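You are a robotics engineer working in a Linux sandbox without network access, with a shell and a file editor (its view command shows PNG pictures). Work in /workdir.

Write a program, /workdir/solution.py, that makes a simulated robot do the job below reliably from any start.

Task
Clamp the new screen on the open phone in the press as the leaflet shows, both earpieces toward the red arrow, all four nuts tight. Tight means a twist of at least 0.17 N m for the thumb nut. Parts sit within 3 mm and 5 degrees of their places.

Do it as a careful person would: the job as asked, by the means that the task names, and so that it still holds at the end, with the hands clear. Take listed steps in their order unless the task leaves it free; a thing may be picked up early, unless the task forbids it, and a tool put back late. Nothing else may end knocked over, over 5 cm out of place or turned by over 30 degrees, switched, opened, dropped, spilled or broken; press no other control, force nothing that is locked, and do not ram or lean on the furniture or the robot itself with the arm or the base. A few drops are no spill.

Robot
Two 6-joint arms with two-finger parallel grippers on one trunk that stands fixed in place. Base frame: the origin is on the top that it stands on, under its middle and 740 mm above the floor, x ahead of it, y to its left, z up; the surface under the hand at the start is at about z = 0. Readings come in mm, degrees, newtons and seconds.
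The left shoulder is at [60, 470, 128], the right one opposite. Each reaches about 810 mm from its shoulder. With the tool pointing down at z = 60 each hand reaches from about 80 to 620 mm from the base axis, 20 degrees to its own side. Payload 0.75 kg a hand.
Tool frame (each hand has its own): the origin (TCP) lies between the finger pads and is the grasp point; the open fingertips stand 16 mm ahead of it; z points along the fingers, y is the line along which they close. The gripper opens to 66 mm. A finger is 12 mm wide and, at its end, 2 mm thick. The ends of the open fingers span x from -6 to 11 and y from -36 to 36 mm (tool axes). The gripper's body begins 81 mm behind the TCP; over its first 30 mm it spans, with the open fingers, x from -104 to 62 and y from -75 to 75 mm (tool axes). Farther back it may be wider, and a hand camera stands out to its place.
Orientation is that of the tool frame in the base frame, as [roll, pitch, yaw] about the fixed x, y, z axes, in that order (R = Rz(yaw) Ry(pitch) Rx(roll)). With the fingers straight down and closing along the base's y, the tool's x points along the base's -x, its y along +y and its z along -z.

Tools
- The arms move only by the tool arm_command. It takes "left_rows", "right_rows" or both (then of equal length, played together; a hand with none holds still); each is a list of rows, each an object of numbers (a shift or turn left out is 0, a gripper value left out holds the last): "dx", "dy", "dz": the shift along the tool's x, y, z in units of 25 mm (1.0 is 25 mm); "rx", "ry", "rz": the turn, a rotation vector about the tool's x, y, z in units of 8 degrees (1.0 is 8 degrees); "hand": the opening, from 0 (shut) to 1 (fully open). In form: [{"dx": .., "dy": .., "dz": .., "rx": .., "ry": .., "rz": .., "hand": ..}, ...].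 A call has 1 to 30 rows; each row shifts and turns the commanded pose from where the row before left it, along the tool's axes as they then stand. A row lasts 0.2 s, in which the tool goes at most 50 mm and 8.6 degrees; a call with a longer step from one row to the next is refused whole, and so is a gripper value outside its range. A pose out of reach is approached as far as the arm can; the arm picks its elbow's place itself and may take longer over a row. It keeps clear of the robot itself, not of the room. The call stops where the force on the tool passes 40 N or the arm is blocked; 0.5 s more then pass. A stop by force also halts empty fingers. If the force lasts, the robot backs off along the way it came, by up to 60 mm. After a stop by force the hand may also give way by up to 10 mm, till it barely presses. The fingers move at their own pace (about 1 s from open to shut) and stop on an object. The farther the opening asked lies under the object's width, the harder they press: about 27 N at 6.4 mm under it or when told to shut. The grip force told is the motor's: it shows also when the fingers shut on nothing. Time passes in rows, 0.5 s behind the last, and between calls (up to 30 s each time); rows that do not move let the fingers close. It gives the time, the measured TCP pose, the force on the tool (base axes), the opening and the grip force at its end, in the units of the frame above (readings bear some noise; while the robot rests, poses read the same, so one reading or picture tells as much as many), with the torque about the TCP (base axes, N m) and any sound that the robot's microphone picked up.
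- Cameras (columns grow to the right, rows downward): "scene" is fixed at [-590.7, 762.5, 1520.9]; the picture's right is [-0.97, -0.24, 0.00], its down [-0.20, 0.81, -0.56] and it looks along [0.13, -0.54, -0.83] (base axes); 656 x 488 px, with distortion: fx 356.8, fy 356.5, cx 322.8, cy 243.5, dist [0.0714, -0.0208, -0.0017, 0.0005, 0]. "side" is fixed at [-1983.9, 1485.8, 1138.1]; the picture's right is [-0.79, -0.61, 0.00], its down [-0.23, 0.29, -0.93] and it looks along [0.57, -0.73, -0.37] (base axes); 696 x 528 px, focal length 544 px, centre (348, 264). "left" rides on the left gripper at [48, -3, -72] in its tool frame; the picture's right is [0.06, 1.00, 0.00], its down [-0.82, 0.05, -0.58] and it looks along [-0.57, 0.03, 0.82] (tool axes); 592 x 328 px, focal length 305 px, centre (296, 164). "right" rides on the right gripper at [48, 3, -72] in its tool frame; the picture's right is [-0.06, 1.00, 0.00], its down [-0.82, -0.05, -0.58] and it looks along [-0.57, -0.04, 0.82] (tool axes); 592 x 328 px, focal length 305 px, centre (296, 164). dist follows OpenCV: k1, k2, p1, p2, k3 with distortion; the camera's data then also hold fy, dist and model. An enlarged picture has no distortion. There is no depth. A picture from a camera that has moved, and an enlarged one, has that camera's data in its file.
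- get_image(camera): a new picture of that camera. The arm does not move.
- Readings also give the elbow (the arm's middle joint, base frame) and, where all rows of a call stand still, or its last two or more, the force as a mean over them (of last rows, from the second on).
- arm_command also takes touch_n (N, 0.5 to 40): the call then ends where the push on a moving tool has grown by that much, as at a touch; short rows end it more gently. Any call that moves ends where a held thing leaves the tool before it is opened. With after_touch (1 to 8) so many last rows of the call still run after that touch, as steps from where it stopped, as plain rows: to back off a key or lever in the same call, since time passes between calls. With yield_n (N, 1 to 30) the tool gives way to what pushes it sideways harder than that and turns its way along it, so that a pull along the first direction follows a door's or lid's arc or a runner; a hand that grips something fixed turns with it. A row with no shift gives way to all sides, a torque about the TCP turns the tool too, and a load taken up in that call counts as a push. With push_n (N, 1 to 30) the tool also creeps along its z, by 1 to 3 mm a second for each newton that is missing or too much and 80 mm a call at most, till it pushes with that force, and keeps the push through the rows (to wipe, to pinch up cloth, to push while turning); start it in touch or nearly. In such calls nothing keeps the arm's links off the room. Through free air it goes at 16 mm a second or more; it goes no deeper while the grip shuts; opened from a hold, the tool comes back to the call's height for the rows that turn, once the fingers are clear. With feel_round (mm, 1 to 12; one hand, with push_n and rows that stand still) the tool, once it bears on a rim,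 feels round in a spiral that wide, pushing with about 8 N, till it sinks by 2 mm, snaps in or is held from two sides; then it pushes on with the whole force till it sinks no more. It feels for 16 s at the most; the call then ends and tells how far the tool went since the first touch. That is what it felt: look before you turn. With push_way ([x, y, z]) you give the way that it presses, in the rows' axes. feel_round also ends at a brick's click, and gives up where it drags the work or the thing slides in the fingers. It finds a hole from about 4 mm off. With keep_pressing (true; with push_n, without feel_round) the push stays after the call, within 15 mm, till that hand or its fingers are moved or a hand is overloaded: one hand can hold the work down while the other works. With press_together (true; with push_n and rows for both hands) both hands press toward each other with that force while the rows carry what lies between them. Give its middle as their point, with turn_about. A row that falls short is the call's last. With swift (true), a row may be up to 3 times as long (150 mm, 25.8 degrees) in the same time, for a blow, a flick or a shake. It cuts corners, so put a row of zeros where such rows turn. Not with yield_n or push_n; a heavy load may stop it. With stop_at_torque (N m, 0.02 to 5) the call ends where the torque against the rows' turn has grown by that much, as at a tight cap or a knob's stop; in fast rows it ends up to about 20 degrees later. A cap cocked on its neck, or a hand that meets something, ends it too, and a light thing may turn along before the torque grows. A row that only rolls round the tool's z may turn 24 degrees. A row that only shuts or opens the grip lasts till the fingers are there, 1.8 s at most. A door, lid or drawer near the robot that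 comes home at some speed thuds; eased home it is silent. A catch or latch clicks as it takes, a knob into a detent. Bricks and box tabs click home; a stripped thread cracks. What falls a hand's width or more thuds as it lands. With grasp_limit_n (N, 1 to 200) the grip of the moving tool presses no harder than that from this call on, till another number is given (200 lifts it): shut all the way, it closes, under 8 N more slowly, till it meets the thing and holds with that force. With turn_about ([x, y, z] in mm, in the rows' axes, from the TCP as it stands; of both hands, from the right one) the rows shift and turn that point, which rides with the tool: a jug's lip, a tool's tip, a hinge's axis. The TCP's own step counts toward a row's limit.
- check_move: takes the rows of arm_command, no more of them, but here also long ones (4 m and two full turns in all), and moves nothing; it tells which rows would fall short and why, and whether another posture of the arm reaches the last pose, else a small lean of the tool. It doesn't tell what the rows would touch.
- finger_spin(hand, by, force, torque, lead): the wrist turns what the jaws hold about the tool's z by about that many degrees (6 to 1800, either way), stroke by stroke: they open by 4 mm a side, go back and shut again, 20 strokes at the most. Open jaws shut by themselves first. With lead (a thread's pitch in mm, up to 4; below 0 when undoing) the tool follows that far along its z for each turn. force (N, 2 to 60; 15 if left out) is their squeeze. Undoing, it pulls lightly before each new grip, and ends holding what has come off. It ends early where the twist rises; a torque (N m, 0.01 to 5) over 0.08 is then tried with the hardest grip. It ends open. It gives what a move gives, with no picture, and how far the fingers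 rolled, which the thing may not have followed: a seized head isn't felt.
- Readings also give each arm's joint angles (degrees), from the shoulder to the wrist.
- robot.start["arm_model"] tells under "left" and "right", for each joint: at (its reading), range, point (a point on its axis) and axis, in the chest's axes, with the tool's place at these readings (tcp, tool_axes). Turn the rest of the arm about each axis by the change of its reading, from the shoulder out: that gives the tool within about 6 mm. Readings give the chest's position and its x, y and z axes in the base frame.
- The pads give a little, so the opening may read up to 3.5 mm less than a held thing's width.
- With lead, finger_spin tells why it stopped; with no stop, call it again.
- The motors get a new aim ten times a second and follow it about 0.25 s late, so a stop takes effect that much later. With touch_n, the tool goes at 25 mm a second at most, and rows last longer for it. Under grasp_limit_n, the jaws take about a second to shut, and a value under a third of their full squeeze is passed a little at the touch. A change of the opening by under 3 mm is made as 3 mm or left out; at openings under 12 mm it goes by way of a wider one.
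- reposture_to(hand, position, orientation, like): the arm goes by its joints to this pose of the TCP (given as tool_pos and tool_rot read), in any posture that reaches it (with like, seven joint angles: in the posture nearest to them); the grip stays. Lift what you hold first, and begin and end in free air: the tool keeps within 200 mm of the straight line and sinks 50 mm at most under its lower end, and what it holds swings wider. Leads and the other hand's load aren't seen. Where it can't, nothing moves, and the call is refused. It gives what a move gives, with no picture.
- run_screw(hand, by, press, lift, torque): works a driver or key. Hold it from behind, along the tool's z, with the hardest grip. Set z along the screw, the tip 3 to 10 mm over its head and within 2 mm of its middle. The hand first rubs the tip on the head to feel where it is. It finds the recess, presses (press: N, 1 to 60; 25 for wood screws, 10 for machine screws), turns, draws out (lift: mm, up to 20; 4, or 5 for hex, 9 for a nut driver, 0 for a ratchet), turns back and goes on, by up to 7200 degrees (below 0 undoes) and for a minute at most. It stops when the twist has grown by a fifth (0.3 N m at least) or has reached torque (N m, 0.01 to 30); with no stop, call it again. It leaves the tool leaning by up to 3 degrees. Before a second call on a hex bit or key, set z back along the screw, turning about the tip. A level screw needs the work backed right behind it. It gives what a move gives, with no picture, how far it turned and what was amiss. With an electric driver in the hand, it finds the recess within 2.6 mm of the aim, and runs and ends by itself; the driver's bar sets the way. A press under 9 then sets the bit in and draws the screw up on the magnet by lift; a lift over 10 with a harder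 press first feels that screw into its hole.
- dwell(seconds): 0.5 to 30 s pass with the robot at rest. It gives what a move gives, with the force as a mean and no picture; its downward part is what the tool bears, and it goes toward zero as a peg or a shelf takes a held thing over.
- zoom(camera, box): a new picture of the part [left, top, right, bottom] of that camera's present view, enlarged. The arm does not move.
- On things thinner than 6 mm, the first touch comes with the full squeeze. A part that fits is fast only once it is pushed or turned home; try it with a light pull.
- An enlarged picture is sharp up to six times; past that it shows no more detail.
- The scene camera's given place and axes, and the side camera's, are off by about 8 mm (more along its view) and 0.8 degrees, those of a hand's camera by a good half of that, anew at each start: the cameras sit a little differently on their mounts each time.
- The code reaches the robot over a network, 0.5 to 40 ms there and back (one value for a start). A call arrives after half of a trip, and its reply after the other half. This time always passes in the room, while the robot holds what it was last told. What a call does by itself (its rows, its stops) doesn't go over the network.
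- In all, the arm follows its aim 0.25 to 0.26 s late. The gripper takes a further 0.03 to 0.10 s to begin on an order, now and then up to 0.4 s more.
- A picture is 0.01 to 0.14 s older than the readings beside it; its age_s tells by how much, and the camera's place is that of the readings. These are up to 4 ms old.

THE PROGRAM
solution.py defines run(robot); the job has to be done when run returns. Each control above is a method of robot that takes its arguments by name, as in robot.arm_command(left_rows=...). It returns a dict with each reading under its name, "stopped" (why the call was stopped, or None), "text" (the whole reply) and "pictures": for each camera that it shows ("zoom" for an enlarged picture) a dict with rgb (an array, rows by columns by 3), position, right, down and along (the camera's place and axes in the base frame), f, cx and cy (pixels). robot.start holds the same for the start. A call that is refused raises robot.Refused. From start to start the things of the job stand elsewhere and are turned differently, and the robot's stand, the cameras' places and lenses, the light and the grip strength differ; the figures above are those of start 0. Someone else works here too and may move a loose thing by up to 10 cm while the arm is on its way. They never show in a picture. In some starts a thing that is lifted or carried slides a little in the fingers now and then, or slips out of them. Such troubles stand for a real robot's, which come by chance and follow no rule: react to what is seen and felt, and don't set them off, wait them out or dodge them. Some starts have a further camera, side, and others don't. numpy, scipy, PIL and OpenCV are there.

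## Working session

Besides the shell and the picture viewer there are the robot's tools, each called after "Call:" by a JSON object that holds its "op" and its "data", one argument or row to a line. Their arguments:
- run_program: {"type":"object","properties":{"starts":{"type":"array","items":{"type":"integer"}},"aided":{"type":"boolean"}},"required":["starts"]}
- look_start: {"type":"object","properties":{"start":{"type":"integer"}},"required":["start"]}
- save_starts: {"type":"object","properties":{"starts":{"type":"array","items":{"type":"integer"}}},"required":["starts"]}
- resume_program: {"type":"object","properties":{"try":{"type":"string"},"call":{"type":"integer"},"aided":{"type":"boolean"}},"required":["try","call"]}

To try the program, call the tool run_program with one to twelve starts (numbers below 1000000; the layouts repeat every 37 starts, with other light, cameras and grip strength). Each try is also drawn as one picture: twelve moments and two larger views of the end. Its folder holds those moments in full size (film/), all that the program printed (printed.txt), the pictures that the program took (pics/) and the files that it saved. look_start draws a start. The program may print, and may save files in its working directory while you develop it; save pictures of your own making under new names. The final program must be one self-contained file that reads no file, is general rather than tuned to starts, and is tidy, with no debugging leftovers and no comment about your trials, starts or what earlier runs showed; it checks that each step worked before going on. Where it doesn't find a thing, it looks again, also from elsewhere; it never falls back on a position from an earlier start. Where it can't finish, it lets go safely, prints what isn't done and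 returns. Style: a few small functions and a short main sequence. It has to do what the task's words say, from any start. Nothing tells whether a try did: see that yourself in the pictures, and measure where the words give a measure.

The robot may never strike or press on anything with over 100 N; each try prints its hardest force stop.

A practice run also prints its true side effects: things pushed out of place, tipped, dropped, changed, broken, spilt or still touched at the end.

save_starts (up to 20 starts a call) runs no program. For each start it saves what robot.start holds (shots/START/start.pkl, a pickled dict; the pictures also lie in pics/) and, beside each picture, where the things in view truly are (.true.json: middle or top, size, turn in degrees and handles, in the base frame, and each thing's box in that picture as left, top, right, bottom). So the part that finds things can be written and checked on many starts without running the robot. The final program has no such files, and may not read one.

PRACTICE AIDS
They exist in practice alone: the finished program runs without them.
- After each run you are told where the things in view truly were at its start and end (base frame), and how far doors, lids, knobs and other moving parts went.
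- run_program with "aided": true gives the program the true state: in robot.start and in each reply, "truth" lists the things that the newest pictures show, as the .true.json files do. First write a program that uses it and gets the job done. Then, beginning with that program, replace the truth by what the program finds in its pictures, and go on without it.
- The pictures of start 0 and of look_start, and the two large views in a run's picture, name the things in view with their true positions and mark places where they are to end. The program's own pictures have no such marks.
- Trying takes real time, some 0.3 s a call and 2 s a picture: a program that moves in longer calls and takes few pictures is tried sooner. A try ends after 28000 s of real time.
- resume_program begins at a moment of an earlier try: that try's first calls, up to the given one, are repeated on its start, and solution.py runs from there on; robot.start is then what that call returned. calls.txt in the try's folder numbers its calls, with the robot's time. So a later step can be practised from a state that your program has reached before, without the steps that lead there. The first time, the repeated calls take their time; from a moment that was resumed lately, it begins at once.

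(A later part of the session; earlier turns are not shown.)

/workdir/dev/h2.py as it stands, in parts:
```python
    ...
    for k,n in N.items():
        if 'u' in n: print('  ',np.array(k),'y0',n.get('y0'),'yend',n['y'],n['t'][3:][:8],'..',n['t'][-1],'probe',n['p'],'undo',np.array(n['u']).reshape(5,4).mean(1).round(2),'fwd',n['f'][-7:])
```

```bash
cd /workdir; for s in 20 21 22 23 24 25 26 27 28 29 30 31; do echo == $s; grep -E "VARIANT|ASIDE|PUSH|STOP|SHORT|TROUBLE|FINISHED|Traceback|Error|JUMP|TEXT" runs/028_start$s/out.txt | cut -c1-170 | head -40; done
```

```text
== 20
VARIANT 2
STOP stopped in row 5 (right hand): the held thing left the tool; the commanded pose is now the [ 128.39 -121.31  155.97] [ 79.   1. 103.  -1.  77.  -7.] 566.0
TROUBLE the pressure plate slipped out of the fingers 566.0
PUSH pressure plate [ 452. -189.   11.] [ 379. -186.   32.    0.   -0.  100.] [55.  2. -0.] 669.4
STOP stopped in row 11 (right hand): the force on the tool passed its limit at 40 N (the readin [ 408.37 -174.59   50.05] [ 40.  25.  90.  -0.  64. -56.] 682.8
TEXT stops so far: 1, the hardest at 40 N 683.5
TEXT stops so far: 1, the hardest at 40 N 684.2
TEXT stops so far: 1, the hardest at 40 N 685.1
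TEXT stops so far: 1, the hardest at 40 N 686.6
TEXT stops so far: 1, the hardest at 40 N 687.7
TEXT stops so far: 1, the hardest at 40 N 688.5
TEXT stops so far: 1, the hardest at 40 N 692.6
TEXT stops so far: 1, the hardest at 40 N 693.3
TEXT stops so far: 1, the hardest at 40 N 694.0
TEXT stops so far: 1, the hardest at 40 N 696.2
TEXT stops so far: 1, the hardest at 40 N 696.9
TEXT stops so far: 1, the hardest at 40 N 697.6
TEXT stops so far: 1, the hardest at 40 N 699.8
TEXT stops so far: 1, the hardest at 40 N 700.5
TEXT stops so far: 1, the hardest at 40 N 701.3
TEXT stops so far: 1, the hardest at 40 N 703.5
TEXT stops so far: 1, the hardest at 40 N 704.2
TEXT stops so far: 1, the hardest at 40 N 704.9
TEXT stops so far: 1, the hardest at 40 N 707.1
TEXT stops so far: 1, the hardest at 40 N 707.8
TEXT stops so far: 1, the hardest at 40 N 708.5
TEXT stops so far: 1, the hardest at 40 N 710.7
TEXT stops so far: 1, the hardest at 40 N 711.4
TEXT stops so far: 1, the hardest at 40 N 712.1
TEXT stops so far: 1, the hardest at 40 N 716.7
TEXT stops so far: 1, the hardest at 40 N 717.4
TEXT stops so far: 1, the hardest at 40 N 724.0
TEXT stops so far: 1, the hardest at 40 N 724.7
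TEXT stops so far: 1, the hardest at 40 N 725.4
TEXT stops so far: 1, the hardest at 40 N 727.5
TEXT stops so far: 1, the hardest at 40 N 728.2
TEXT stops so far: 1, the hardest at 40 N 729.0
TEXT stops so far: 1, the hardest at 40 N 731.2
TEXT stops so far: 1, the hardest at 40 N 731.9
TEXT stops so far: 1, the hardest at 40 N 732.6
== 21
VARIANT 1
STOP stopped in row 3 (left hand): the held thing left the tool; the commanded pose is now the  [258.01 212.42  40.72] [-52.   4. 123.  -2.  51.  37.] 475.9
TROUBLE the screen slipped out of the fingers 475.9
ASIDE thumb nut right [ 248. -223.   15.] 0 521.6
FINISHED
== 22
VARIANT 2
ASIDE guide pin right [ 301. -124.   26.] 0 142.2
ASIDE guide pin right [ 301. -161.   25.] 0 203.6
STOP stopped in row 9 (right hand): the force on the tool passed its limit at 48 N (the reading [ 439.64 -269.21  181.89] [28. 14. 81. -1. 86. 28.] 631.8
TEXT stops so far: 1, the hardest at 48 N 632.5
TROUBLE the right arm was stopped on its way 632.5
TEXT stops so far: 1, the hardest at 48 N 634.7
TEXT stops so far: 1, the hardest at 48 N 635.4
TEXT stops so far: 1, the hardest at 48 N 636.1
TEXT stops so far: 1, the hardest at 48 N 637.6
TEXT stops so far: 1, the hardest at 48 N 638.8
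TEXT stops so far: 1, the hardest at 48 N 640.9
TEXT stops so far: 1, the hardest at 48 N 641.6
TEXT stops so far: 1, the hardest at 48 N 643.9
TEXT stops so far: 1, the hardest at 48 N 650.4
TEXT stops so far: 1, the hardest at 48 N 651.1
TEXT stops so far: 1, the hardest at 48 N 651.8
TEXT stops so far: 1, the hardest at 48 N 654.0
TEXT stops so far: 1, the hardest at 48 N 654.7
TEXT stops so far: 1, the hardest at 48 N 655.5
TEXT stops so far: 1, the hardest at 48 N 657.6
TEXT stops so far: 1, the hardest at 48 N 658.4
TEXT stops so far: 1, the hardest at 48 N 659.1
TEXT stops so far: 1, the hardest at 48 N 661.2
TEXT stops so far: 1, the hardest at 48 N 661.9
TEXT stops so far: 1, the hardest at 48 N 662.7
TEXT stops so far: 1, the hardest at 48 N 664.8
TEXT stops so far: 1, the hardest at 48 N 665.5
TEXT stops so far: 1, the hardest at 48 N 666.3
TEXT stops so far: 1, the hardest at 48 N 668.5
TEXT stops so far: 1, the hardest at 48 N 669.2
TEXT stops so far: 1, the hardest at 48 N 669.9
TEXT stops so far: 1, the hardest at 48 N 674.5
TEXT stops so far: 1, the hardest at 48 N 675.2
TEXT stops so far: 1, the hardest at 48 N 681.8
TEXT stops so far: 1, the hardest at 48 N 682.5
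TEXT stops so far: 1, the hardest at 48 N 683.2
TEXT stops so far: 1, the hardest at 48 N 685.3
TEXT stops so far: 1, the hardest at 48 N 686.0
TEXT stops so far: 1, the hardest at 48 N 686.8
== 23
VARIANT 0
TROUBLE the thumb nut cannot be gripped 1142.5
FINISHED
== 24
VARIANT 1
ASIDE guide pin right [ 397. -121.   26.] 0 147.0
ASIDE guide pin right [ 397. -159.   26.] 0 209.0
ASIDE thumb nut right [ 148. -152.   14.] 0 433.3
ASIDE clamp bar right [ 159. -229.    7.] 0 767.7
ASIDE thumb nut right [ 312. -187.    8.] 0 1043.5
ASIDE thumb nut right [ 452. -300.    7.] 0 1171.0
TROUBLE a nut is not on its stud 2650.0
FINISHED
== 25
VARIANT 0
FINISHED
== 26
VARIANT 1
TEXT stops so far: 1, the hardest at 40 N 433.8
TEXT stops so far: 1, the hardest at 40 N 435.5
TEXT stops so far: 1, the hardest at 40 N 436.4
TEXT stops so far: 1, the hardest at 40 N 438.1
TEXT stops so far: 1, the hardest at 40 N 439.9
TEXT stops so far: 1, the hardest at 40 N 441.8
TEXT stops so far: 1, the hardest at 40 N 442.6
TEXT stops so far: 1, the hardest at 40 N 444.4
TEXT stops so far: 1, the hardest at 40 N 446.2
TEXT stops so far: 1, the hardest at 40 N 447.9
TEXT stops so far: 1, the hardest at 40 N 449.7
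TEXT stops so far: 1, the hardest at 40 N 451.4
TEXT stops so far: 1, the hardest at 40 N 452.3
TEXT stops so far: 1, the hardest at 40 N 453.8
TEXT stops so far: 1, the hardest at 40 N 455.0
TEXT stops so far: 1, the hardest at 40 N 455.7
TEXT stops so far: 1, the hardest at 40 N 458.7
TEXT stops so far: 1, the hardest at 40 N 460.6
TEXT stops so far: 1, the hardest at 40 N 461.4
TEXT stops so far: 1, the hardest at 40 N 462.2
TEXT stops so far: 1, the hardest at 40 N 464.8
TEXT stops so far: 1, the hardest at 40 N 465.7
TEXT stops so far: 1, the hardest at 40 N 467.1
TEXT stops so far: 1, the hardest at 40 N 467.8
TEXT stops so far: 1, the hardest at 40 N 468.7
TEXT stops so far: 1, the hardest at 40 N 469.5
TEXT stops so far: 1, the hardest at 40 N 471.2
TEXT stops so far: 1, the hardest at 40 N 473.0
TEXT stops so far: 1, the hardest at 40 N 474.4
TEXT stops so far: 1, the hardest at 40 N 476.1
TEXT stops so far: 1, the hardest at 40 N 477.6
TEXT stops so far: 1, the hardest at 40 N 479.3
TEXT stops so far: 1, the hardest at 40 N 480.2
TEXT stops so far: 1, the hardest at 40 N 480.9
TEXT stops so far: 1, the hardest at 40 N 481.9
TEXT stops so far: 1, the hardest at 40 N 482.7
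TEXT stops so far: 1, the hardest at 40 N 484.5
TEXT stops so far: 1, the hardest at 40 N 485.3
TEXT stops so far: 1, the hardest at 40 N 487.1
== 27
VARIANT 0
ASIDE thumb nut right [ 256. -256.   11.] 91 923.8
TROUBLE the thumb nut is no longer where it was 1281.7
ASIDE thumb nut right [ 257. -256.   11.] 89 1326.0
FINISHED
== 28
VARIANT 0
FINISHED
== 29
VARIANT 2
ASIDE guide pin right [ 497. -125.   26.] 0 144.1
ASIDE guide pin right [ 497. -163.   26.] 0 209.6
ASIDE thumb nut right [ 225. -110.    7.] 0 894.7
ASIDE thumb nut right [ 344. -319.    6.] 0 1035.8
ASIDE thumb nut right [ 441. -316.    7.] 0 1219.3
ASIDE thumb nut left [260.  48.  12.] 90 1408.1
FINISHED
== 30
VARIANT 0
TROUBLE the pressure plate is no longer where it was 585.5
FINISHED
== 31
VARIANT 0
TROUBLE the clamp bar is not where it was 734.0
TROUBLE the thumb nut is no longer where it was 1125.8
ASIDE thumb nut right [484. -53.   7.] 0 1323.8
STOP stopped in row 9 (right hand): the force on the tool passed its limit at 40 N (the reading [395.99 -21.41  84.37] [53. 48. 41.  1. 90. 24.] 1484.4
TEXT stops so far: 1, the hardest at 40 N 1485.2
TEXT stops so far: 1, the hardest at 40 N 1485.9
TEXT stops so far: 1, the hardest at 40 N 1486.9
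TEXT stops so far: 1, the hardest at 40 N 1488.6
TEXT stops so far: 1, the hardest at 40 N 1489.9
TEXT stops so far: 1, the hardest at 40 N 1490.6
TEXT stops so far: 1, the hardest at 40 N 1491.9
TEXT stops so far: 1, the hardest at 40 N 1492.8
TEXT stops so far: 1, the hardest at 40 N 1493.5
TEXT stops so far: 1, the hardest at 40 N 1494.3
TEXT stops so far: 1, the hardest at 40 N 1495.0
TEXT stops so far: 1, the hardest at 40 N 1496.8
TEXT stops so far: 1, the hardest at 40 N 1497.6
TEXT stops so far: 1, the hardest at 40 N 1499.3
TEXT stops so far: 1, the hardest at 40 N 1500.5
TEXT stops so far: 1, the hardest at 40 N 1501.2
TEXT stops so far: 1, the hardest at 40 N 1501.9
TEXT stops so far: 1, the hardest at 40 N 1502.6
TEXT stops so far: 1, the hardest at 40 N 1503.3
TEXT stops so far: 1, the hardest at 40 N 1504.0
TEXT stops so far: 1, the hardest at 40 N 1504.7
TEXT stops so far: 1, the hardest at 40 N 1505.5
TEXT stops so far: 1, the hardest at 40 N 1506.2
TEXT stops so far: 1, the hardest at 40 N 1506.9
TEXT stops so far: 1, the hardest at 40 N 1507.6
TEXT stops so far: 1, the hardest at 40 N 1508.4
TEXT stops so far: 1, the hardest at 40 N 1509.1
TEXT stops so far: 1, the hardest at 40 N 1509.8
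TEXT stops so far: 1, the hardest at 40 N 1510.6
TEXT stops so far: 1, the hardest at 40 N 1511.3
TEXT stops so far: 1, the hardest at 40 N 1512.0
TEXT stops so far: 1, the hardest at 40 N 1512.9
TEXT stops so far: 1, the hardest at 40 N 1513.8
TEXT stops so far: 1, the hardest at 40 N 1514.5
TEXT stops so far: 1, the hardest at 40 N 1515.3
```

```bash
cd /workdir/dev; sed -i 's/reshape(5,4)/reshape(-1,4)/; s/\[3:\]\[:8\]/[2:][:14]/' h2.py; for s in 20 21 23 24 25 26 27 28 29 30 31; do grep VARIANT ../runs/028_start$s/out.txt;  python3 h2.py 028 $s | cut -c1-250; done
```

```text
VARIANT 2
== 20
   [185. -44.] y0 -88.0 yend 120.0 [2055, 2117, 2156, 2190, 2226, 2258, 2283, 2311, 2312] .. 2312 probe 2301 undo [-0.44 -0.42 -0.39] fwd [0.1, 0.27, 0.4, 0.43, 0.43, 0.5, 0.51]
   [185.  32.] y0 59.0 yend -51.0 [2069, 2143, 2147, 2202, 2242, 2259, 2270, 2270, 2270] .. 2270 probe 2270 undo [-0.15 -0.15 -0.13] fwd [0.12, 0.12, 0.13, 0.17, 0.28, 0.42, 0.57]
   [251. -44.] y0 149.0 yend 46.0 [2066, 2121, 2166, 2204, 2237, 2263, 2263, 2263, 2263] .. 2263 probe 2263 undo [-0.13 -0.12 -0.09] fwd [0.14, 0.07, 0.12, 0.08, 0.17, 0.4, 0.56]
   [251.  32.] y0 91.0 yend -69.0 [2055, 2140, 2174, 2222, 2256, 2288, 2301, 2320, 2320] .. 2320 probe 2316 undo [-0.43 -0.38 -0.36] fwd [0.4, 0.4, 0.48, 0.43, 0.5, 0.5, 0.51]
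VARIANT 1
== 21
   [185.  32.] y0 29.0 yend -83.0 [2067, 2156, 2194, 2200, 2232, 2230, 2208, 2246, 2227, 2236, 2255, 2261, 2263, 2272] .. 2272 probe 2271 undo [-0.13 -0.26 -0.21] fwd [0.13, 0.17, 0.27, 0.26, 0.09, 0.32, 0.6]
   [185. -44.] y0 60.0 yend -23.0 [2047, 2107, 2138, 2159, 2175, 2191, 2166, 2203, 2197, 2156, 2179, 2183, 2190, 2200] .. 2243 probe 2244 undo [-0.21 -0.37 -0.35] fwd [0.27, 0.34, 0.2, 0.34, 0.49, 0.44, 0.18]
   [251. -44.] y0 -179.0 yend 137.0 [2056, 2050, 2048, 2057, 2082, 2059, 2104, 2086, 2065, 2103, 2131, 2150, 2159, 2160] .. 2204 probe 2192 undo [-0.36 -0.37 -0.32] fwd [0.21, 0.3, 0.3, 0.31, 0.29, 0.21, 0.48]
   [251.  32.] y0 -121.0 yend 156.0 [2016, 2104, 2125, 2141, 2133, 2118, 2132, 2108, 2137, 2168, 2199, 2234, 2243, 2243] .. 2243 probe 2243 undo [-0.18 -0.13 -0.08] fwd [0.41, 0.19, 0.07, 0.14, 0.15, 0.26, 0.27]
VARIANT 0
== 23
   [401. -94.] y0 91.0 yend 43.0 [2066, 2075, 2079, 2099, 2100, 2116, 2143, 2149, 2162, 2168, 2205, 2208] .. 2208 probe 2195 undo [-0.42 -0.46 -0.44] fwd [0.13, 0.23, 0.4, 0.49, 0.49, 0.51]
   [335. -94.] y0 -179.0 yend 94.0 [2071, 2074, 2078, 2099, 2120, 2133, 2148, 2177, 2191, 2226, 2247, 2247] .. 2247 probe 2247 undo [-0.16 -0.35 -0.34] fwd [0.33, 0.31, 0.35, 0.37, 0.4, 0.39, 0.53]
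   [335. -18.] y0 119.0 yend -14.0 [2064, 2125, 2158, 2198, 2209, 2219, 2238, 2255, 2265, 2293, 2293, 2293] .. 2293 probe 2293 undo [-0.28 -0.33 -0.32] fwd [0.37, 0.33, 0.4, 0.44, 0.4, 0.47, 0.57]
   [401. -18.] y0 152.0 yend 99.0 [2059, 2146, 2160, 2181, 2190, 2199, 2213, 2213, 2213, 2213, 2213, 2213] .. 2213 probe 2213 undo [-0.16 -0.16 -0.13] fwd [0.09, 0.22, 0.19, 0.18, 0.32, 0.48, 0.6]
VARIANT 1
== 24
   [235.   6.] y0 -33.0 yend -157.0 [2067, 2125, 2206, 2248, 2284, 2284, 2284, 2284, 2284, 2284, 2284, 2284, 2284, 2284] .. 2284 probe 2284 undo [-0.14 -0.14 -0.11] fwd [0.18, 0.1, 0.14, 0.13, 0.31, 0.47, 0.56]
   [301.   6.] y0 -121.0 yend 123.0 [2067, 2123, 2124, 2149, 2167, 2197, 2234, 2266, 2276, 2276, 2276, 2276, 2276, 2276] .. 2276 probe 2276 undo [-0.33 -0.3  -0.28] fwd [0.36, 0.34, 0.34, 0.41, 0.36, 0.42, 0.54]
   [235.  82.] y0 59.0 yend -107.0 [2068, 2155, 2195, 2231, 2263, 2272, 2284, 2290, 2290, 2295, 2310, 2314, 2320, 2321] .. 2326 probe 2331 undo [-0.45 -0.47 -0.42] fwd [0.31, 0.26, 0.34, 0.33, 0.22, 0.27, 0.31]
VARIANT 0
== 25
   [185.  32.] y0 -91.0 yend 99.0 [2073, 2158, 2163, 2200, 2222, 2254, 2277, 2282, 2300, 2309, 2325, 2330] .. 2330 probe 2321 undo [-0.43 -0.44 -0.38] fwd [0.26, 0.4, 0.47, 0.46, 0.49, 0.48, 0.51]
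   [185. -44.] y0 -88.0 yend 145.0 [2064, 2116, 2130, 2147, 2200, 2222, 2244, 2261, 2285, 2287, 2287, 2287] .. 2287 probe 2287 undo [-0.18 -0.14 -0.12] fwd [0.17, 0.21, 0.24, 0.22, 0.5, 0.5, 0.51]
   [251. -44.] y0 -88.0 yend 117.0 [2059, 2138, 2176, 2188, 2229, 2241, 2264, 2277, 2286, 2290, 2313, 2315] .. 2315 probe 2310 undo [-0.3  -0.44 -0.42] fwd [0.5, 0.5, 0.5, 0.47, 0.4, 0.3, 0.52]
   [251.  32.] y0 58.0 yend -56.0 [2065, 2153, 2191, 2201, 2227, 2252, 2264, 2274, 2274, 2274, 2274, 2274] .. 2274 probe 2274 undo [-0.1  -0.09 -0.06] fwd [0.09, 0.12, 0.08, 0.14, 0.14, 0.23, 0.62]
VARIANT 1
== 26
   [401. -94.] y0 61.0 yend -5.0 [2057, 2090, 2108, 2116, 2156, 2186, 2224, 2226, 2226, 2226, 2226, 2226] .. 2226 probe 2226 undo [-0.06 -0.06 -0.03] fwd [0.21, 0.09, 0.18, 0.22, 0.23, 0.22, 0.2]
   [335. -94.] y0 -28.0 yend 169.0 [2059, 2148, 2232, 2248, 2265, 2283, 2318, 2320, 2320, 2320, 2322, 2323] .. 2323 probe 2319 undo [-0.35 -0.37 -0.35] fwd [0.27, 0.26, 0.33, 0.25, 0.48, 0.17, 0.19]
   [335. -18.] y0 0.0 yend -85.0 [2063, 2137, 2185, 2209, 2245, 2245, 2245, 2245, 2245, 2245, 2245, 2245] .. 2245 probe 2245 undo [-0.11 -0.1  -0.09] fwd [0.14, 0.21, 0.27, 0.3, 0.11, 0.27, 0.34]
   [401. -18.] y0 -118.0 yend -173.0 [2241, 2329, 2409, 2437, 2490, 2495, 2512, 2555, 2563, 2575, 2575, 2575] .. 2575 probe 2575 undo [-0.21 -0.29 -0.23] fwd [0.29, 0.35, 0.39, 0.39, 0.43, 0.47, 0.8]
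VARIANT 0
== 27
   [235. -44.] y0 -59.0 yend -168.0 [2067, 2137, 2140, 2141, 2142, 2210, 2184, 2150, 2167, 2180, 2193, 2222, 2266, 2269] .. 2269 probe 2269 undo [-0.26 -0.25 -0.27] fwd [0.31, 0.37, 0.4, 0.34, 0.35, 0.48, 0.6]
   [301.  32.] y0 -151.0 yend 174.0 [2066, 2093, 2100, 2128, 2173, 2410, 2434, 2489, 2533, 2551, 2555, 2555, 2555, 2555] .. 2555 probe 2553 undo [-0.05 -0.03 -0.03] fwd [0.23, 0.15, 0.22, 0.11, 0.21, 0.43, 0.63]
   [235.  32.] y0 32.0 yend -141.0 [2061, 2148, 2164, 2181, 2228, 2249, 2198, 2213, 2227, 2244, 2257, 2271, 2333, 2334] .. 2333 probe 2320 undo [-0.32 -0.29 -0.26] fwd [0.33, 0.37, 0.38, 0.42, 0.43, 0.57]
   [301. -44.] y0 -28.0 yend -68.0 [2057, 2087, 2089, 2118, 2136, 2062, 2060, 2098, 2134, 2168, 2171, 2177, 2187, 2198] .. 2200 probe 2200 undo [-0.25 -0.2  -0.19] fwd [0.31, 0.47, 0.31, 0.43, 0.36, 0.49, 0.53]
VARIANT 0
== 28
   [185.  32.] y0 57.0 yend -52.0 [2068, 2139, 2165, 2196, 2225, 2238, 2258, 2265, 2269, 2269, 2269] .. 2269 probe 2269 undo [-0.22 -0.18 -0.16] fwd [0.21, 0.26, 0.25, 0.28, 0.27, 0.41, 0.53]
   [185. -44.] y0 -90.0 yend 172.0 [2061, 2120, 2129, 2139, 2151, 2158, 2184, 2209, 2218, 2255, 2258] .. 2258 probe 2250 undo [-0.39 -0.38 -0.37] fwd [0.35, 0.4, 0.39, 0.41, 0.48, 0.38, 0.53]
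   [251. -44.] y0 150.0 yend 101.0 [2058, 2080, 2101, 2117, 2126, 2129, 2146, 2171, 2183, 2204, 2209] .. 2209 probe 2194 undo [-0.45 -0.43 -0.38] fwd [0.19, 0.26, 0.42, 0.39, 0.52]
   [251.  32.] y0 3.0 yend -76.0 [2055, 2119, 2157, 2193, 2220, 2222, 2227, 2235, 2239, 2239, 2239] .. 2239 probe 2239 undo [-0.25 -0.2  -0.2 ] fwd [0.25, 0.24, 0.27, 0.29, 0.35, 0.46, 0.63]
VARIANT 2
== 29
   [335.   6.] y0 31.0 yend -38.0 [2070, 2121, 2126, 2149, 2229, 2229, 2229, 2229, 2229] .. 2229 probe 2229 undo [-0.1  -0.08 -0.09] fwd [0.1, 0.06, 0.06, 0.09, 0.13, 0.32, 0.54]
   [401.  82.] y0 -29.0 yend -127.0 [2059, 2108, 2140, 2174, 2208, 2243, 2258, 2258, 2258] .. 2258 probe 2258 undo [-0.12 -0.14 -0.12] fwd [0.13, 0.14, 0.13, 0.14, 0.18, 0.4, 0.54]
   [335.  82.] y0 90.0 yend -19.0 [2064, 2148, 2204, 2243, 2246, 2252, 2255, 2265, 2269] .. 2269 probe 2269 undo [-0.32 -0.29 -0.28] fwd [0.34, 0.31, 0.32, 0.32, 0.39, 0.42, 0.58]
   [400.   6.] y0 -180.0 yend 87.0 [2063, 2069, 2070, 2108, 2199, 2253, 2253, 2253, 2253] .. 2253 probe 2253 undo [-0.23 -0.22 -0.2 ] fwd [0.18, 0.23, 0.28, 0.25, 0.31, 0.46, 0.62]
VARIANT 0
== 30
   [185. -44.] y0 30.0 yend -86.0 [2070, 2074, 2161, 2238, 2234, 2237, 2250, 2260, 2268, 2276, 2276, 2276, 2276, 2276] .. 2276 probe 2276 undo [-0.2  -0.25 -0.22] fwd [0.12, 0.2, 0.26, 0.25, 0.31, 0.21, 0.53]
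   [185.  32.] y0 0.0 yend -130.0 [2062, 2108, 2179, 2218, 2218, 2222, 2246, 2247, 2258, 2277, 2289, 2290, 2290, 2290] .. 2290 probe 2290 undo [-0.24 -0.24 -0.2 ] fwd [0.18, 0.18, 0.25, 0.34, 0.14, 0.36, 0.72]
   [251. -44.] y0 -150.0 yend 75.0 [2063, 2135, 2179, 2189, 2206, 2224, 2260, 2287, 2288, 2295, 2295, 2295, 2295, 2295] .. 2295 probe 2295 undo [-0.19 -0.21 -0.15] fwd [0.18, 0.33, 0.33, 0.1, 0.15, 0.21, 0.25]
   [251.  32.] y0 59.0 yend -92.0 [2061, 2104, 2160, 2176, 2183, 2208, 2231, 2262, 2276, 2288, 2311, 2311, 2311, 2311] .. 2311 probe 2311 undo [-0.26 -0.3  -0.23] fwd [0.09, 0.19, 0.26, 0.29, 0.22, 0.36, 0.06]
VARIANT 0
== 31
   [401. -94.] y0 -1.0 yend -113.0 [2069, 2092, 2129, 2156, 2170, 2216, 2241, 2272, 2272, 2272, 2272, 2272, 2272] .. 2272 probe 2272 undo [-0.18 -0.14 -0.1 ] fwd [0.12, 0.13, 0.18, 0.14, 0.13, 0.37, 0.57]
   [335. -94.] y0 90.0 yend -60.0 [2066, 2153, 2226, 2256, 2274, 2278, 2293, 2298, 2300, 2303, 2304, 2310, 2310] .. 2310 probe 2310 undo [-0.23 -0.35 -0.31] fwd [0.38, 0.41, 0.41, 0.48, 0.39, 0.44, 0.52]
   [335. -18.] y0 151.0 yend 18.0 [2061, 2112, 2157, 2183, 2225, 2236, 2245, 2265, 2278, 2293, 2293, 2293, 2293] .. 2293 probe 2293 undo [-0.2  -0.18 -0.16] fwd [0.19, 0.2, 0.27, 0.3, 0.37, 0.46, 0.56]
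   [401. -18.] y0 120.0 yend -2.0 [1861, 1947, 2035, 2090, 2123, 2162, 2195, 2235, 2272, 2282, 2282, 2282, 2282] .. 2282 probe 2282 undo [-0.28 -0.27 -0.2 ] fwd [0.32, 0.32, 0.34, 0.37, 0.36, 0.44, 0.57]
```

View /workdir/runs/028_start22/film.png

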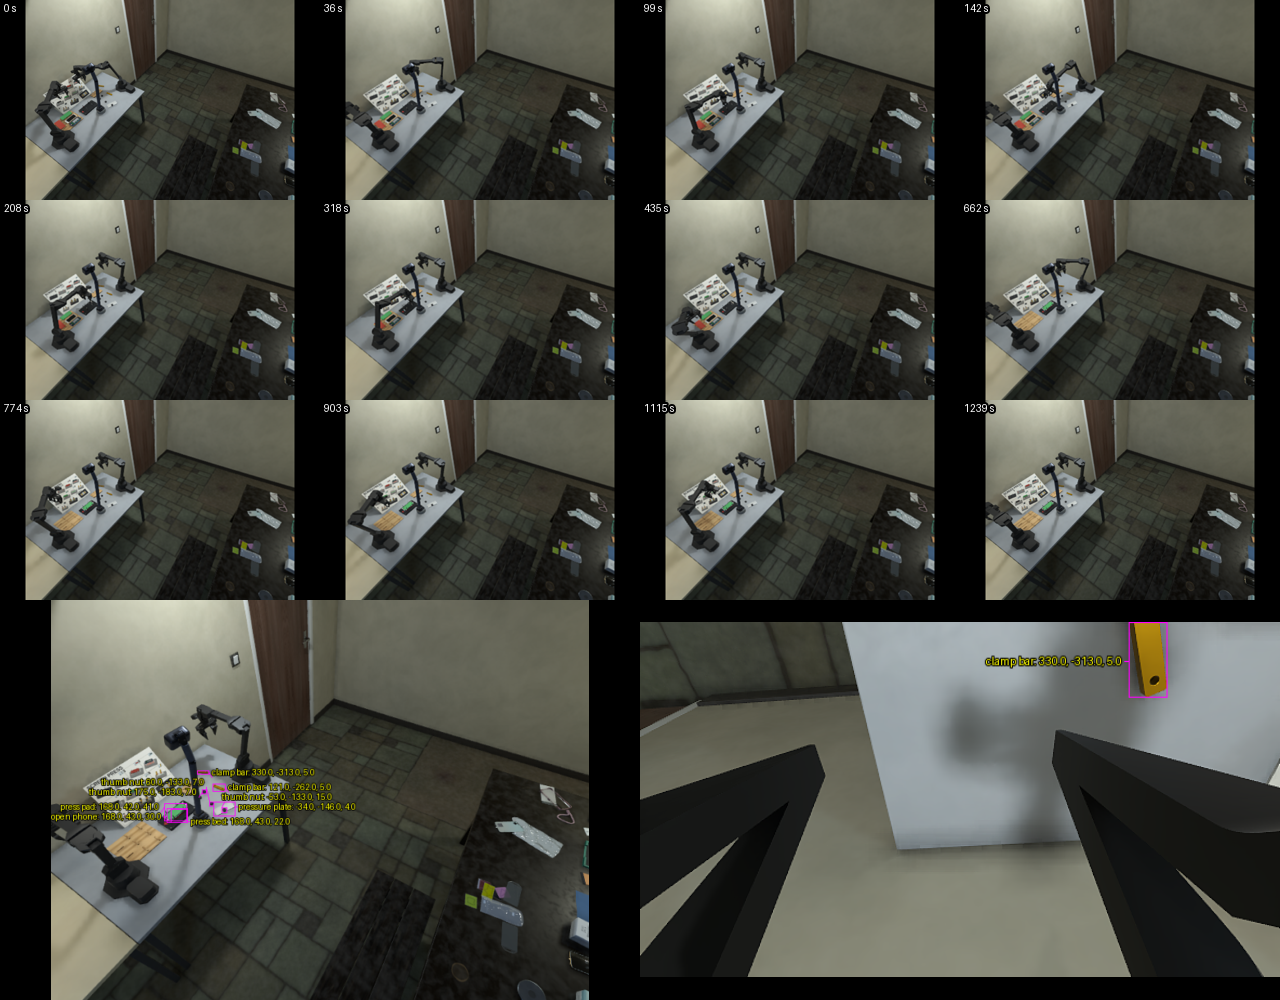

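```bash
cd /workdir; for s in 20 22 26 31; do echo == $s; grep -E "ASIDE|PUSH|STOP|SHORT|TROUBLE|FINISHED|Traceback|Error|JUMP" runs/028_start$s/out.txt | cut -c1-200 | head -40; done; echo; grep -E "STOCK|PICK|ASIDE|TROUBLE|candidate pressure|refit pressure|  grip|STOP" runs/028_start22/out.txt | cut -c1-260 | tail -80
```

```text
== 20
STOP stopped in row 5 (right hand): the held thing left the tool; the commanded pose is now the [ 128.39 -121.31  155.97] [ 79.   1. 103.  -1.  77.  -7.] 566.0
TROUBLE the pressure plate slipped out of the fingers 566.0
PUSH pressure plate [ 452. -189.   11.] [ 379. -186.   32.    0.   -0.  100.] [55.  2. -0.] 669.4
STOP stopped in row 11 (right hand): the force on the tool passed its limit at 40 N (the readin [ 408.37 -174.59   50.05] [ 40.  25.  90.  -0.  64. -56.] 682.8
FINISHED
== 22
ASIDE guide pin right [ 301. -124.   26.] 0 142.2
ASIDE guide pin right [ 301. -161.   25.] 0 203.6
STOP stopped in row 9 (right hand): the force on the tool passed its limit at 48 N (the reading [ 439.64 -269.21  181.89] [28. 14. 81. -1. 86. 28.] 631.8
TROUBLE the right arm was stopped on its way 632.5
STOP stopped in row 23 (left hand): the arm was blocked (hand on something outside); the comman [429.08 211.44 163.26] [-33.  17.  79.  -4.  84.   6.] 714.6
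TROUBLE the left arm was stopped on its way 715.4
TROUBLE the right hand does not get to its place 821.0
TROUBLE a pressure plate is not to be seen 892.9
STOP stopped in row 22 (left hand): the force on the tool passed its limit at 52 N (the reading [439.32 208.5  170.6 ] [-32.  20.  74.  -5.  87.  -8.] 979.1
TROUBLE the left arm was stopped on its way 979.8
STOP stopped in row 8 (right hand): the force on the tool passed its limit at 49 N (the reading [ 438.57 -310.14  200.58] [23. 10. 82. -1. 89. 22.] 1061.3
TROUBLE the right arm was stopped on its way 1062.0
STOP stopped in row 23 (left hand): the force on the tool passed its limit at 45 N (the reading [437.02 177.08 176.3 ] [-36.  24.  67.  -5.  91.   4.] 1137.0
TROUBLE the left arm was stopped on its way 1137.8
TROUBLE the pressure plate is no longer where it was 1224.6
== 26
TROUBLE the pressure plate is no longer where it was 604.4
ASIDE thumb nut right [ 596. -387.   10.] 91 1212.3
STOP stopped in row 1 (right hand): the force on the tool passed its limit at 40 N (the reading [404.73 -19.18  82.16] [ 54.  51.  37.  -3.  92. 165.] 1382.1
STOP stopped in row 1 (right hand): the force on the tool passed its limit at 40 N (the reading [405.26 -18.21  81.24] [ 54.  51.  37.  -3.  92. 165.] 1410.0
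STOP stopped (right hand): the force on the tool passed its limit at 40 N (the readings are fro [404.82 -18.68  85.01] [ 54.  50.  37.  -3.  92. -17.] 1414.1
STOP stopped in row 1 (right hand): the force on the tool passed its limit at 40 N (the reading [403.65 -21.38  82.21] [54. 50. 39. -3. 92. -4.] 2773.5
FINISHED
== 31
TROUBLE the clamp bar is not where it was 734.0
TROUBLE the thumb nut is no longer where it was 1125.8
ASIDE thumb nut right [484. -53.   7.] 0 1323.8
STOP stopped in row 9 (right hand): the force on the tool passed its limit at 40 N (the reading [395.99 -21.41  84.37] [53. 48. 41.  1. 90. 24.] 1484.4
FINISHED

   candidate pressure plate [383. -71.  52.] 3 1.31 0.73 False
   candidate pressure plate [385. -68.  47.] 6 1.25 0.71 True
   candidate pressure plate [194.  81.  91.] 6 1.25 0.73 False
   candidate pressure plate [372. -68.  70.] 8 1.25 0.7 False
   candidate pressure plate [372. -72.  72.] 7 1.24 0.71 False
STOCK [(' bar', 125, -261, 6, 0), (' bar', 332, -313, 5, 0), (' nut', 179, -182, 8, 0), (' nut', 163, -129, 8, 0), (' nut', 63, -132, 8, 0), ('late', 383, -70, 48, 3), (' nut', -27, -107, 33, 4)] missing []
PICK pressure plate right 758.5
  refit pressure plate [ 0.3 -7.5  0.7 -0.8  2.9 -0.8] z 52.9 lean 0 0.77 0.77 75
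  grip [ 1.  0. 10.  0. -0.  0.] 66 [ 51.  37.  67.  -1.  77. -42.] [ 78.  39.  63.  -1.  79. -14.]
  refit pressure plate [-0.9 -0.  -0.1 -0.   0.4 -0. ] z 52.7 lean 0 0.5 0.13 83
  refit pressure plate [ 0.4 -1.1  2.5 -0.6  0.3 -0. ] z 55.4 lean 1 0.78 0.78 54
TROUBLE the right hand does not get to its place 821.0
   candidate pressure plate [392. -69.  56.] 1 0.85 0.55 False
   candidate pressure plate [176. 118.  25.] 0 1.29 0.69 True
   candidate pressure plate [389. 217.   8.] 0 1.11 0.59 False
   candidate pressure plate [ 419. -123.    8.] 0 1.05 0.58 False
   candidate pressure plate [ 429. -123.    8.] 0 1.04 0.59 False
   candidate pressure plate [434.  50.   8.] 0 1.01 0.59 False
   candidate pressure plate [170. -42.  26.] 0 0.97 0.63 False
   candidate pressure plate [172.  46.  49.] 1 1.51 0.73 True
   candidate pressure plate [477.  95.  90.] 4 1.24 0.72 False
   candidate pressure plate [498.  89.  75.] 3 1.23 0.76 False
   candidate pressure plate [516.  83.  64.] 4 1.23 0.73 False
   candidate pressure plate [174.  77.  72.] 11 1.16 0.72 False
   candidate pressure plate [174.  87.  85.] 4 1.12 0.71 False
STOCK [(' bar', 124, -262, 5, 0), (' bar', 332, -313, 5, 1), (' nut', 178, -182, 8, 0), (' nut', 163, -129, 8, 0), (' nut', 64, -132, 7, 0), (' nut', -26, -142, 37, 10)] missing ['pressure plate']
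TROUBLE a pressure plate is not to be seen 892.9
   candidate pressure plate [520. 263.   8.] 0 1.27 0.62 False
   candidate pressure plate [527. 288.   8.] 0 1.25 0.63 True
   candidate pressure plate [178. 120.  26.] 0 1.14 0.67 True
   candidate pressure plate [ 486. -125.    8.] 0 1.1 0.61 False
   candidate pressure plate [393. -96.   8.] 0 0.96 0.63 False
   candidate pressure plate [212.  84.  26.] 0 0.92 0.6 False
STOCK [(' bar', 332, -313, 5, 0), (' bar', 125, -262, 6, 0), (' nut', 178, -182, 7, 0), (' nut', 63, -132, 7, 0), (' nut', 163, -130, 8, 0), ('late', 520, 263, 4, 0), (' nut', 174, -144, 26, 2)] missing []
PICK pressure plate left 970.0
STOP stopped in row 22 (left hand): the force on the tool passed its limit at 52 N (the reading [439.32 208.5  170.6 ] [-32.  20.  74.  -5.  87.  -8.] 979.1
TROUBLE the left arm was stopped on its way 979.8
   candidate pressure plate [524. 260.   9.] 0 1.01 0.55 False
   candidate pressure plate [ 486. -123.    8.] 0 1.35 0.6 False
   candidate pressure plate [178. 117.  25.] 0 1.25 0.67 True
   candidate pressure plate [521. 249.   8.] 0 1.17 0.66 False
   candidate pressure plate [547. 233.   8.] 0 1.1 0.6 False
   candidate pressure plate [499. 257.   8.] 0 0.96 0.6 False
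   candidate pressure plate [393. -92.   8.] 0 0.94 0.62 False
STOCK [(' bar', 124, -262, 5, 0), (' bar', 332, -313, 6, 0), (' nut', 178, -182, 8, 0), (' nut', 163, -129, 7, 0), (' nut', 63, -132, 8, 0), ('late', 486, -123, 4, 0), (' nut', 584, -3, 46, 7)] missing []
PICK pressure plate right 1023.7
STOP stopped in row 8 (right hand): the force on the tool passed its limit at 49 N (the reading [ 438.57 -310.14  200.58] [23. 10. 82. -1. 89. 22.] 1061.3
TROUBLE the right arm was stopped on its way 1062.0
   candidate pressure plate [ 487. -121.    8.] 0 0.79 0.55 False
   candidate pressure plate [538. 275.   8.] 0 1.34 0.69 False
   candidate pressure plate [544. 298.   8.] 0 1.22 0.64 True
   candidate pressure plate [177. 114.  26.] 0 1.14 0.61 False
   candidate pressure plate [399. -74.   8.] 0 1.08 0.65 False
   candidate pressure plate [406.  86.   8.] 0 1.07 0.68 False
   candidate pressure plate [399. -92.   8.] 0 1.01 0.63 False
STOCK [(' bar', 124, -261, 5, 0), (' bar', 332, -313, 5, 0), (' nut', 178, -182, 7, 0), (' nut', 163, -129, 7, 0), (' nut', 63, -131, 7, 0), ('late', 538, 275, 4, 0), (' nut', 470, 197, 7, 0)] missing []
PICK pressure plate left 1129.9
STOP stopped in row 23 (left hand): the force on the tool passed its limit at 45 N (the reading [437.02 177.08 176.3 ] [-36.  24.  67.  -5.  91.   4.] 1137.0
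TROUBLE the left arm was stopped on its way 1137.8
   candidate pressure plate [537. 276.   8.] 0 0.74 0.55 False
   candidate pressure plate [179. 119.  27.] 0 1.42 0.7 True
   candidate pressure plate [213.  86.  26.] 0 1.12 0.66 False
   candidate pressure plate [396. -53.   9.] 0 1.09 0.65 False
   candidate pressure plate [408. -52.   8.] 0 1.02 0.65 False
   candidate pressure plate [396. -21.   8.] 0 1.0 0.64 False
   candidate pressure plate [179. -37.  26.] 0 0.89 0.63 False
   candidate pressure plate [173.  45.  47.] 1 1.63 0.73 True
   candidate pressure plate [194.  80.  90.] 5 1.32 0.73 False
   candidate pressure plate [384. -45.  52.] 0 1.27 0.7 False
   candidate pressure plate [383. -66.  53.] 2 1.24 0.72 False
   candidate pressure plate [372. -63.  69.] 10 1.23 0.7 False
   candidate pressure plate [371. -60.  73.] 8 1.2 0.71 False
STOCK [(' bar', 124, -262, 5, 0), (' bar', 332, -313, 5, 1), (' nut', 178, -183, 8, 0), (' nut', 163, -129, 7, 0), (' nut', 63, -132, 7, 0), (' nut', 618, 103, 7, 0), ('late', 194, 81, 86, 5)] missing []
PICK pressure plate left 1207.3
  refit pressure plate [-1.9 -0.7  0.6 -1.9  1.9  2.5] z 90.5 lean 3 0.5 0.5 46
  refit pressure plate [-8.  -1.   0.1 -3.   9.7  1.3] z 89.7 lean 6 0.63 0.63 66
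  grip [ -1.   0.  10.   0.  -0. 180.] 66 [-68.  12. 100.  -7.  65.  19.] [-74.  21.  93.  -3.  67.  11.]
  refit pressure plate [ 0.  0.  0. -0. -0. -0.] z 89.7 lean 6 0.37 0.01 67
  refit pressure plate [ 0.   4.9  0.2  0.3  0.3 -0.4] z 90.0 lean 6 0.42 0.42 32
TROUBLE the pressure plate is no longer where it was 1224.6
```

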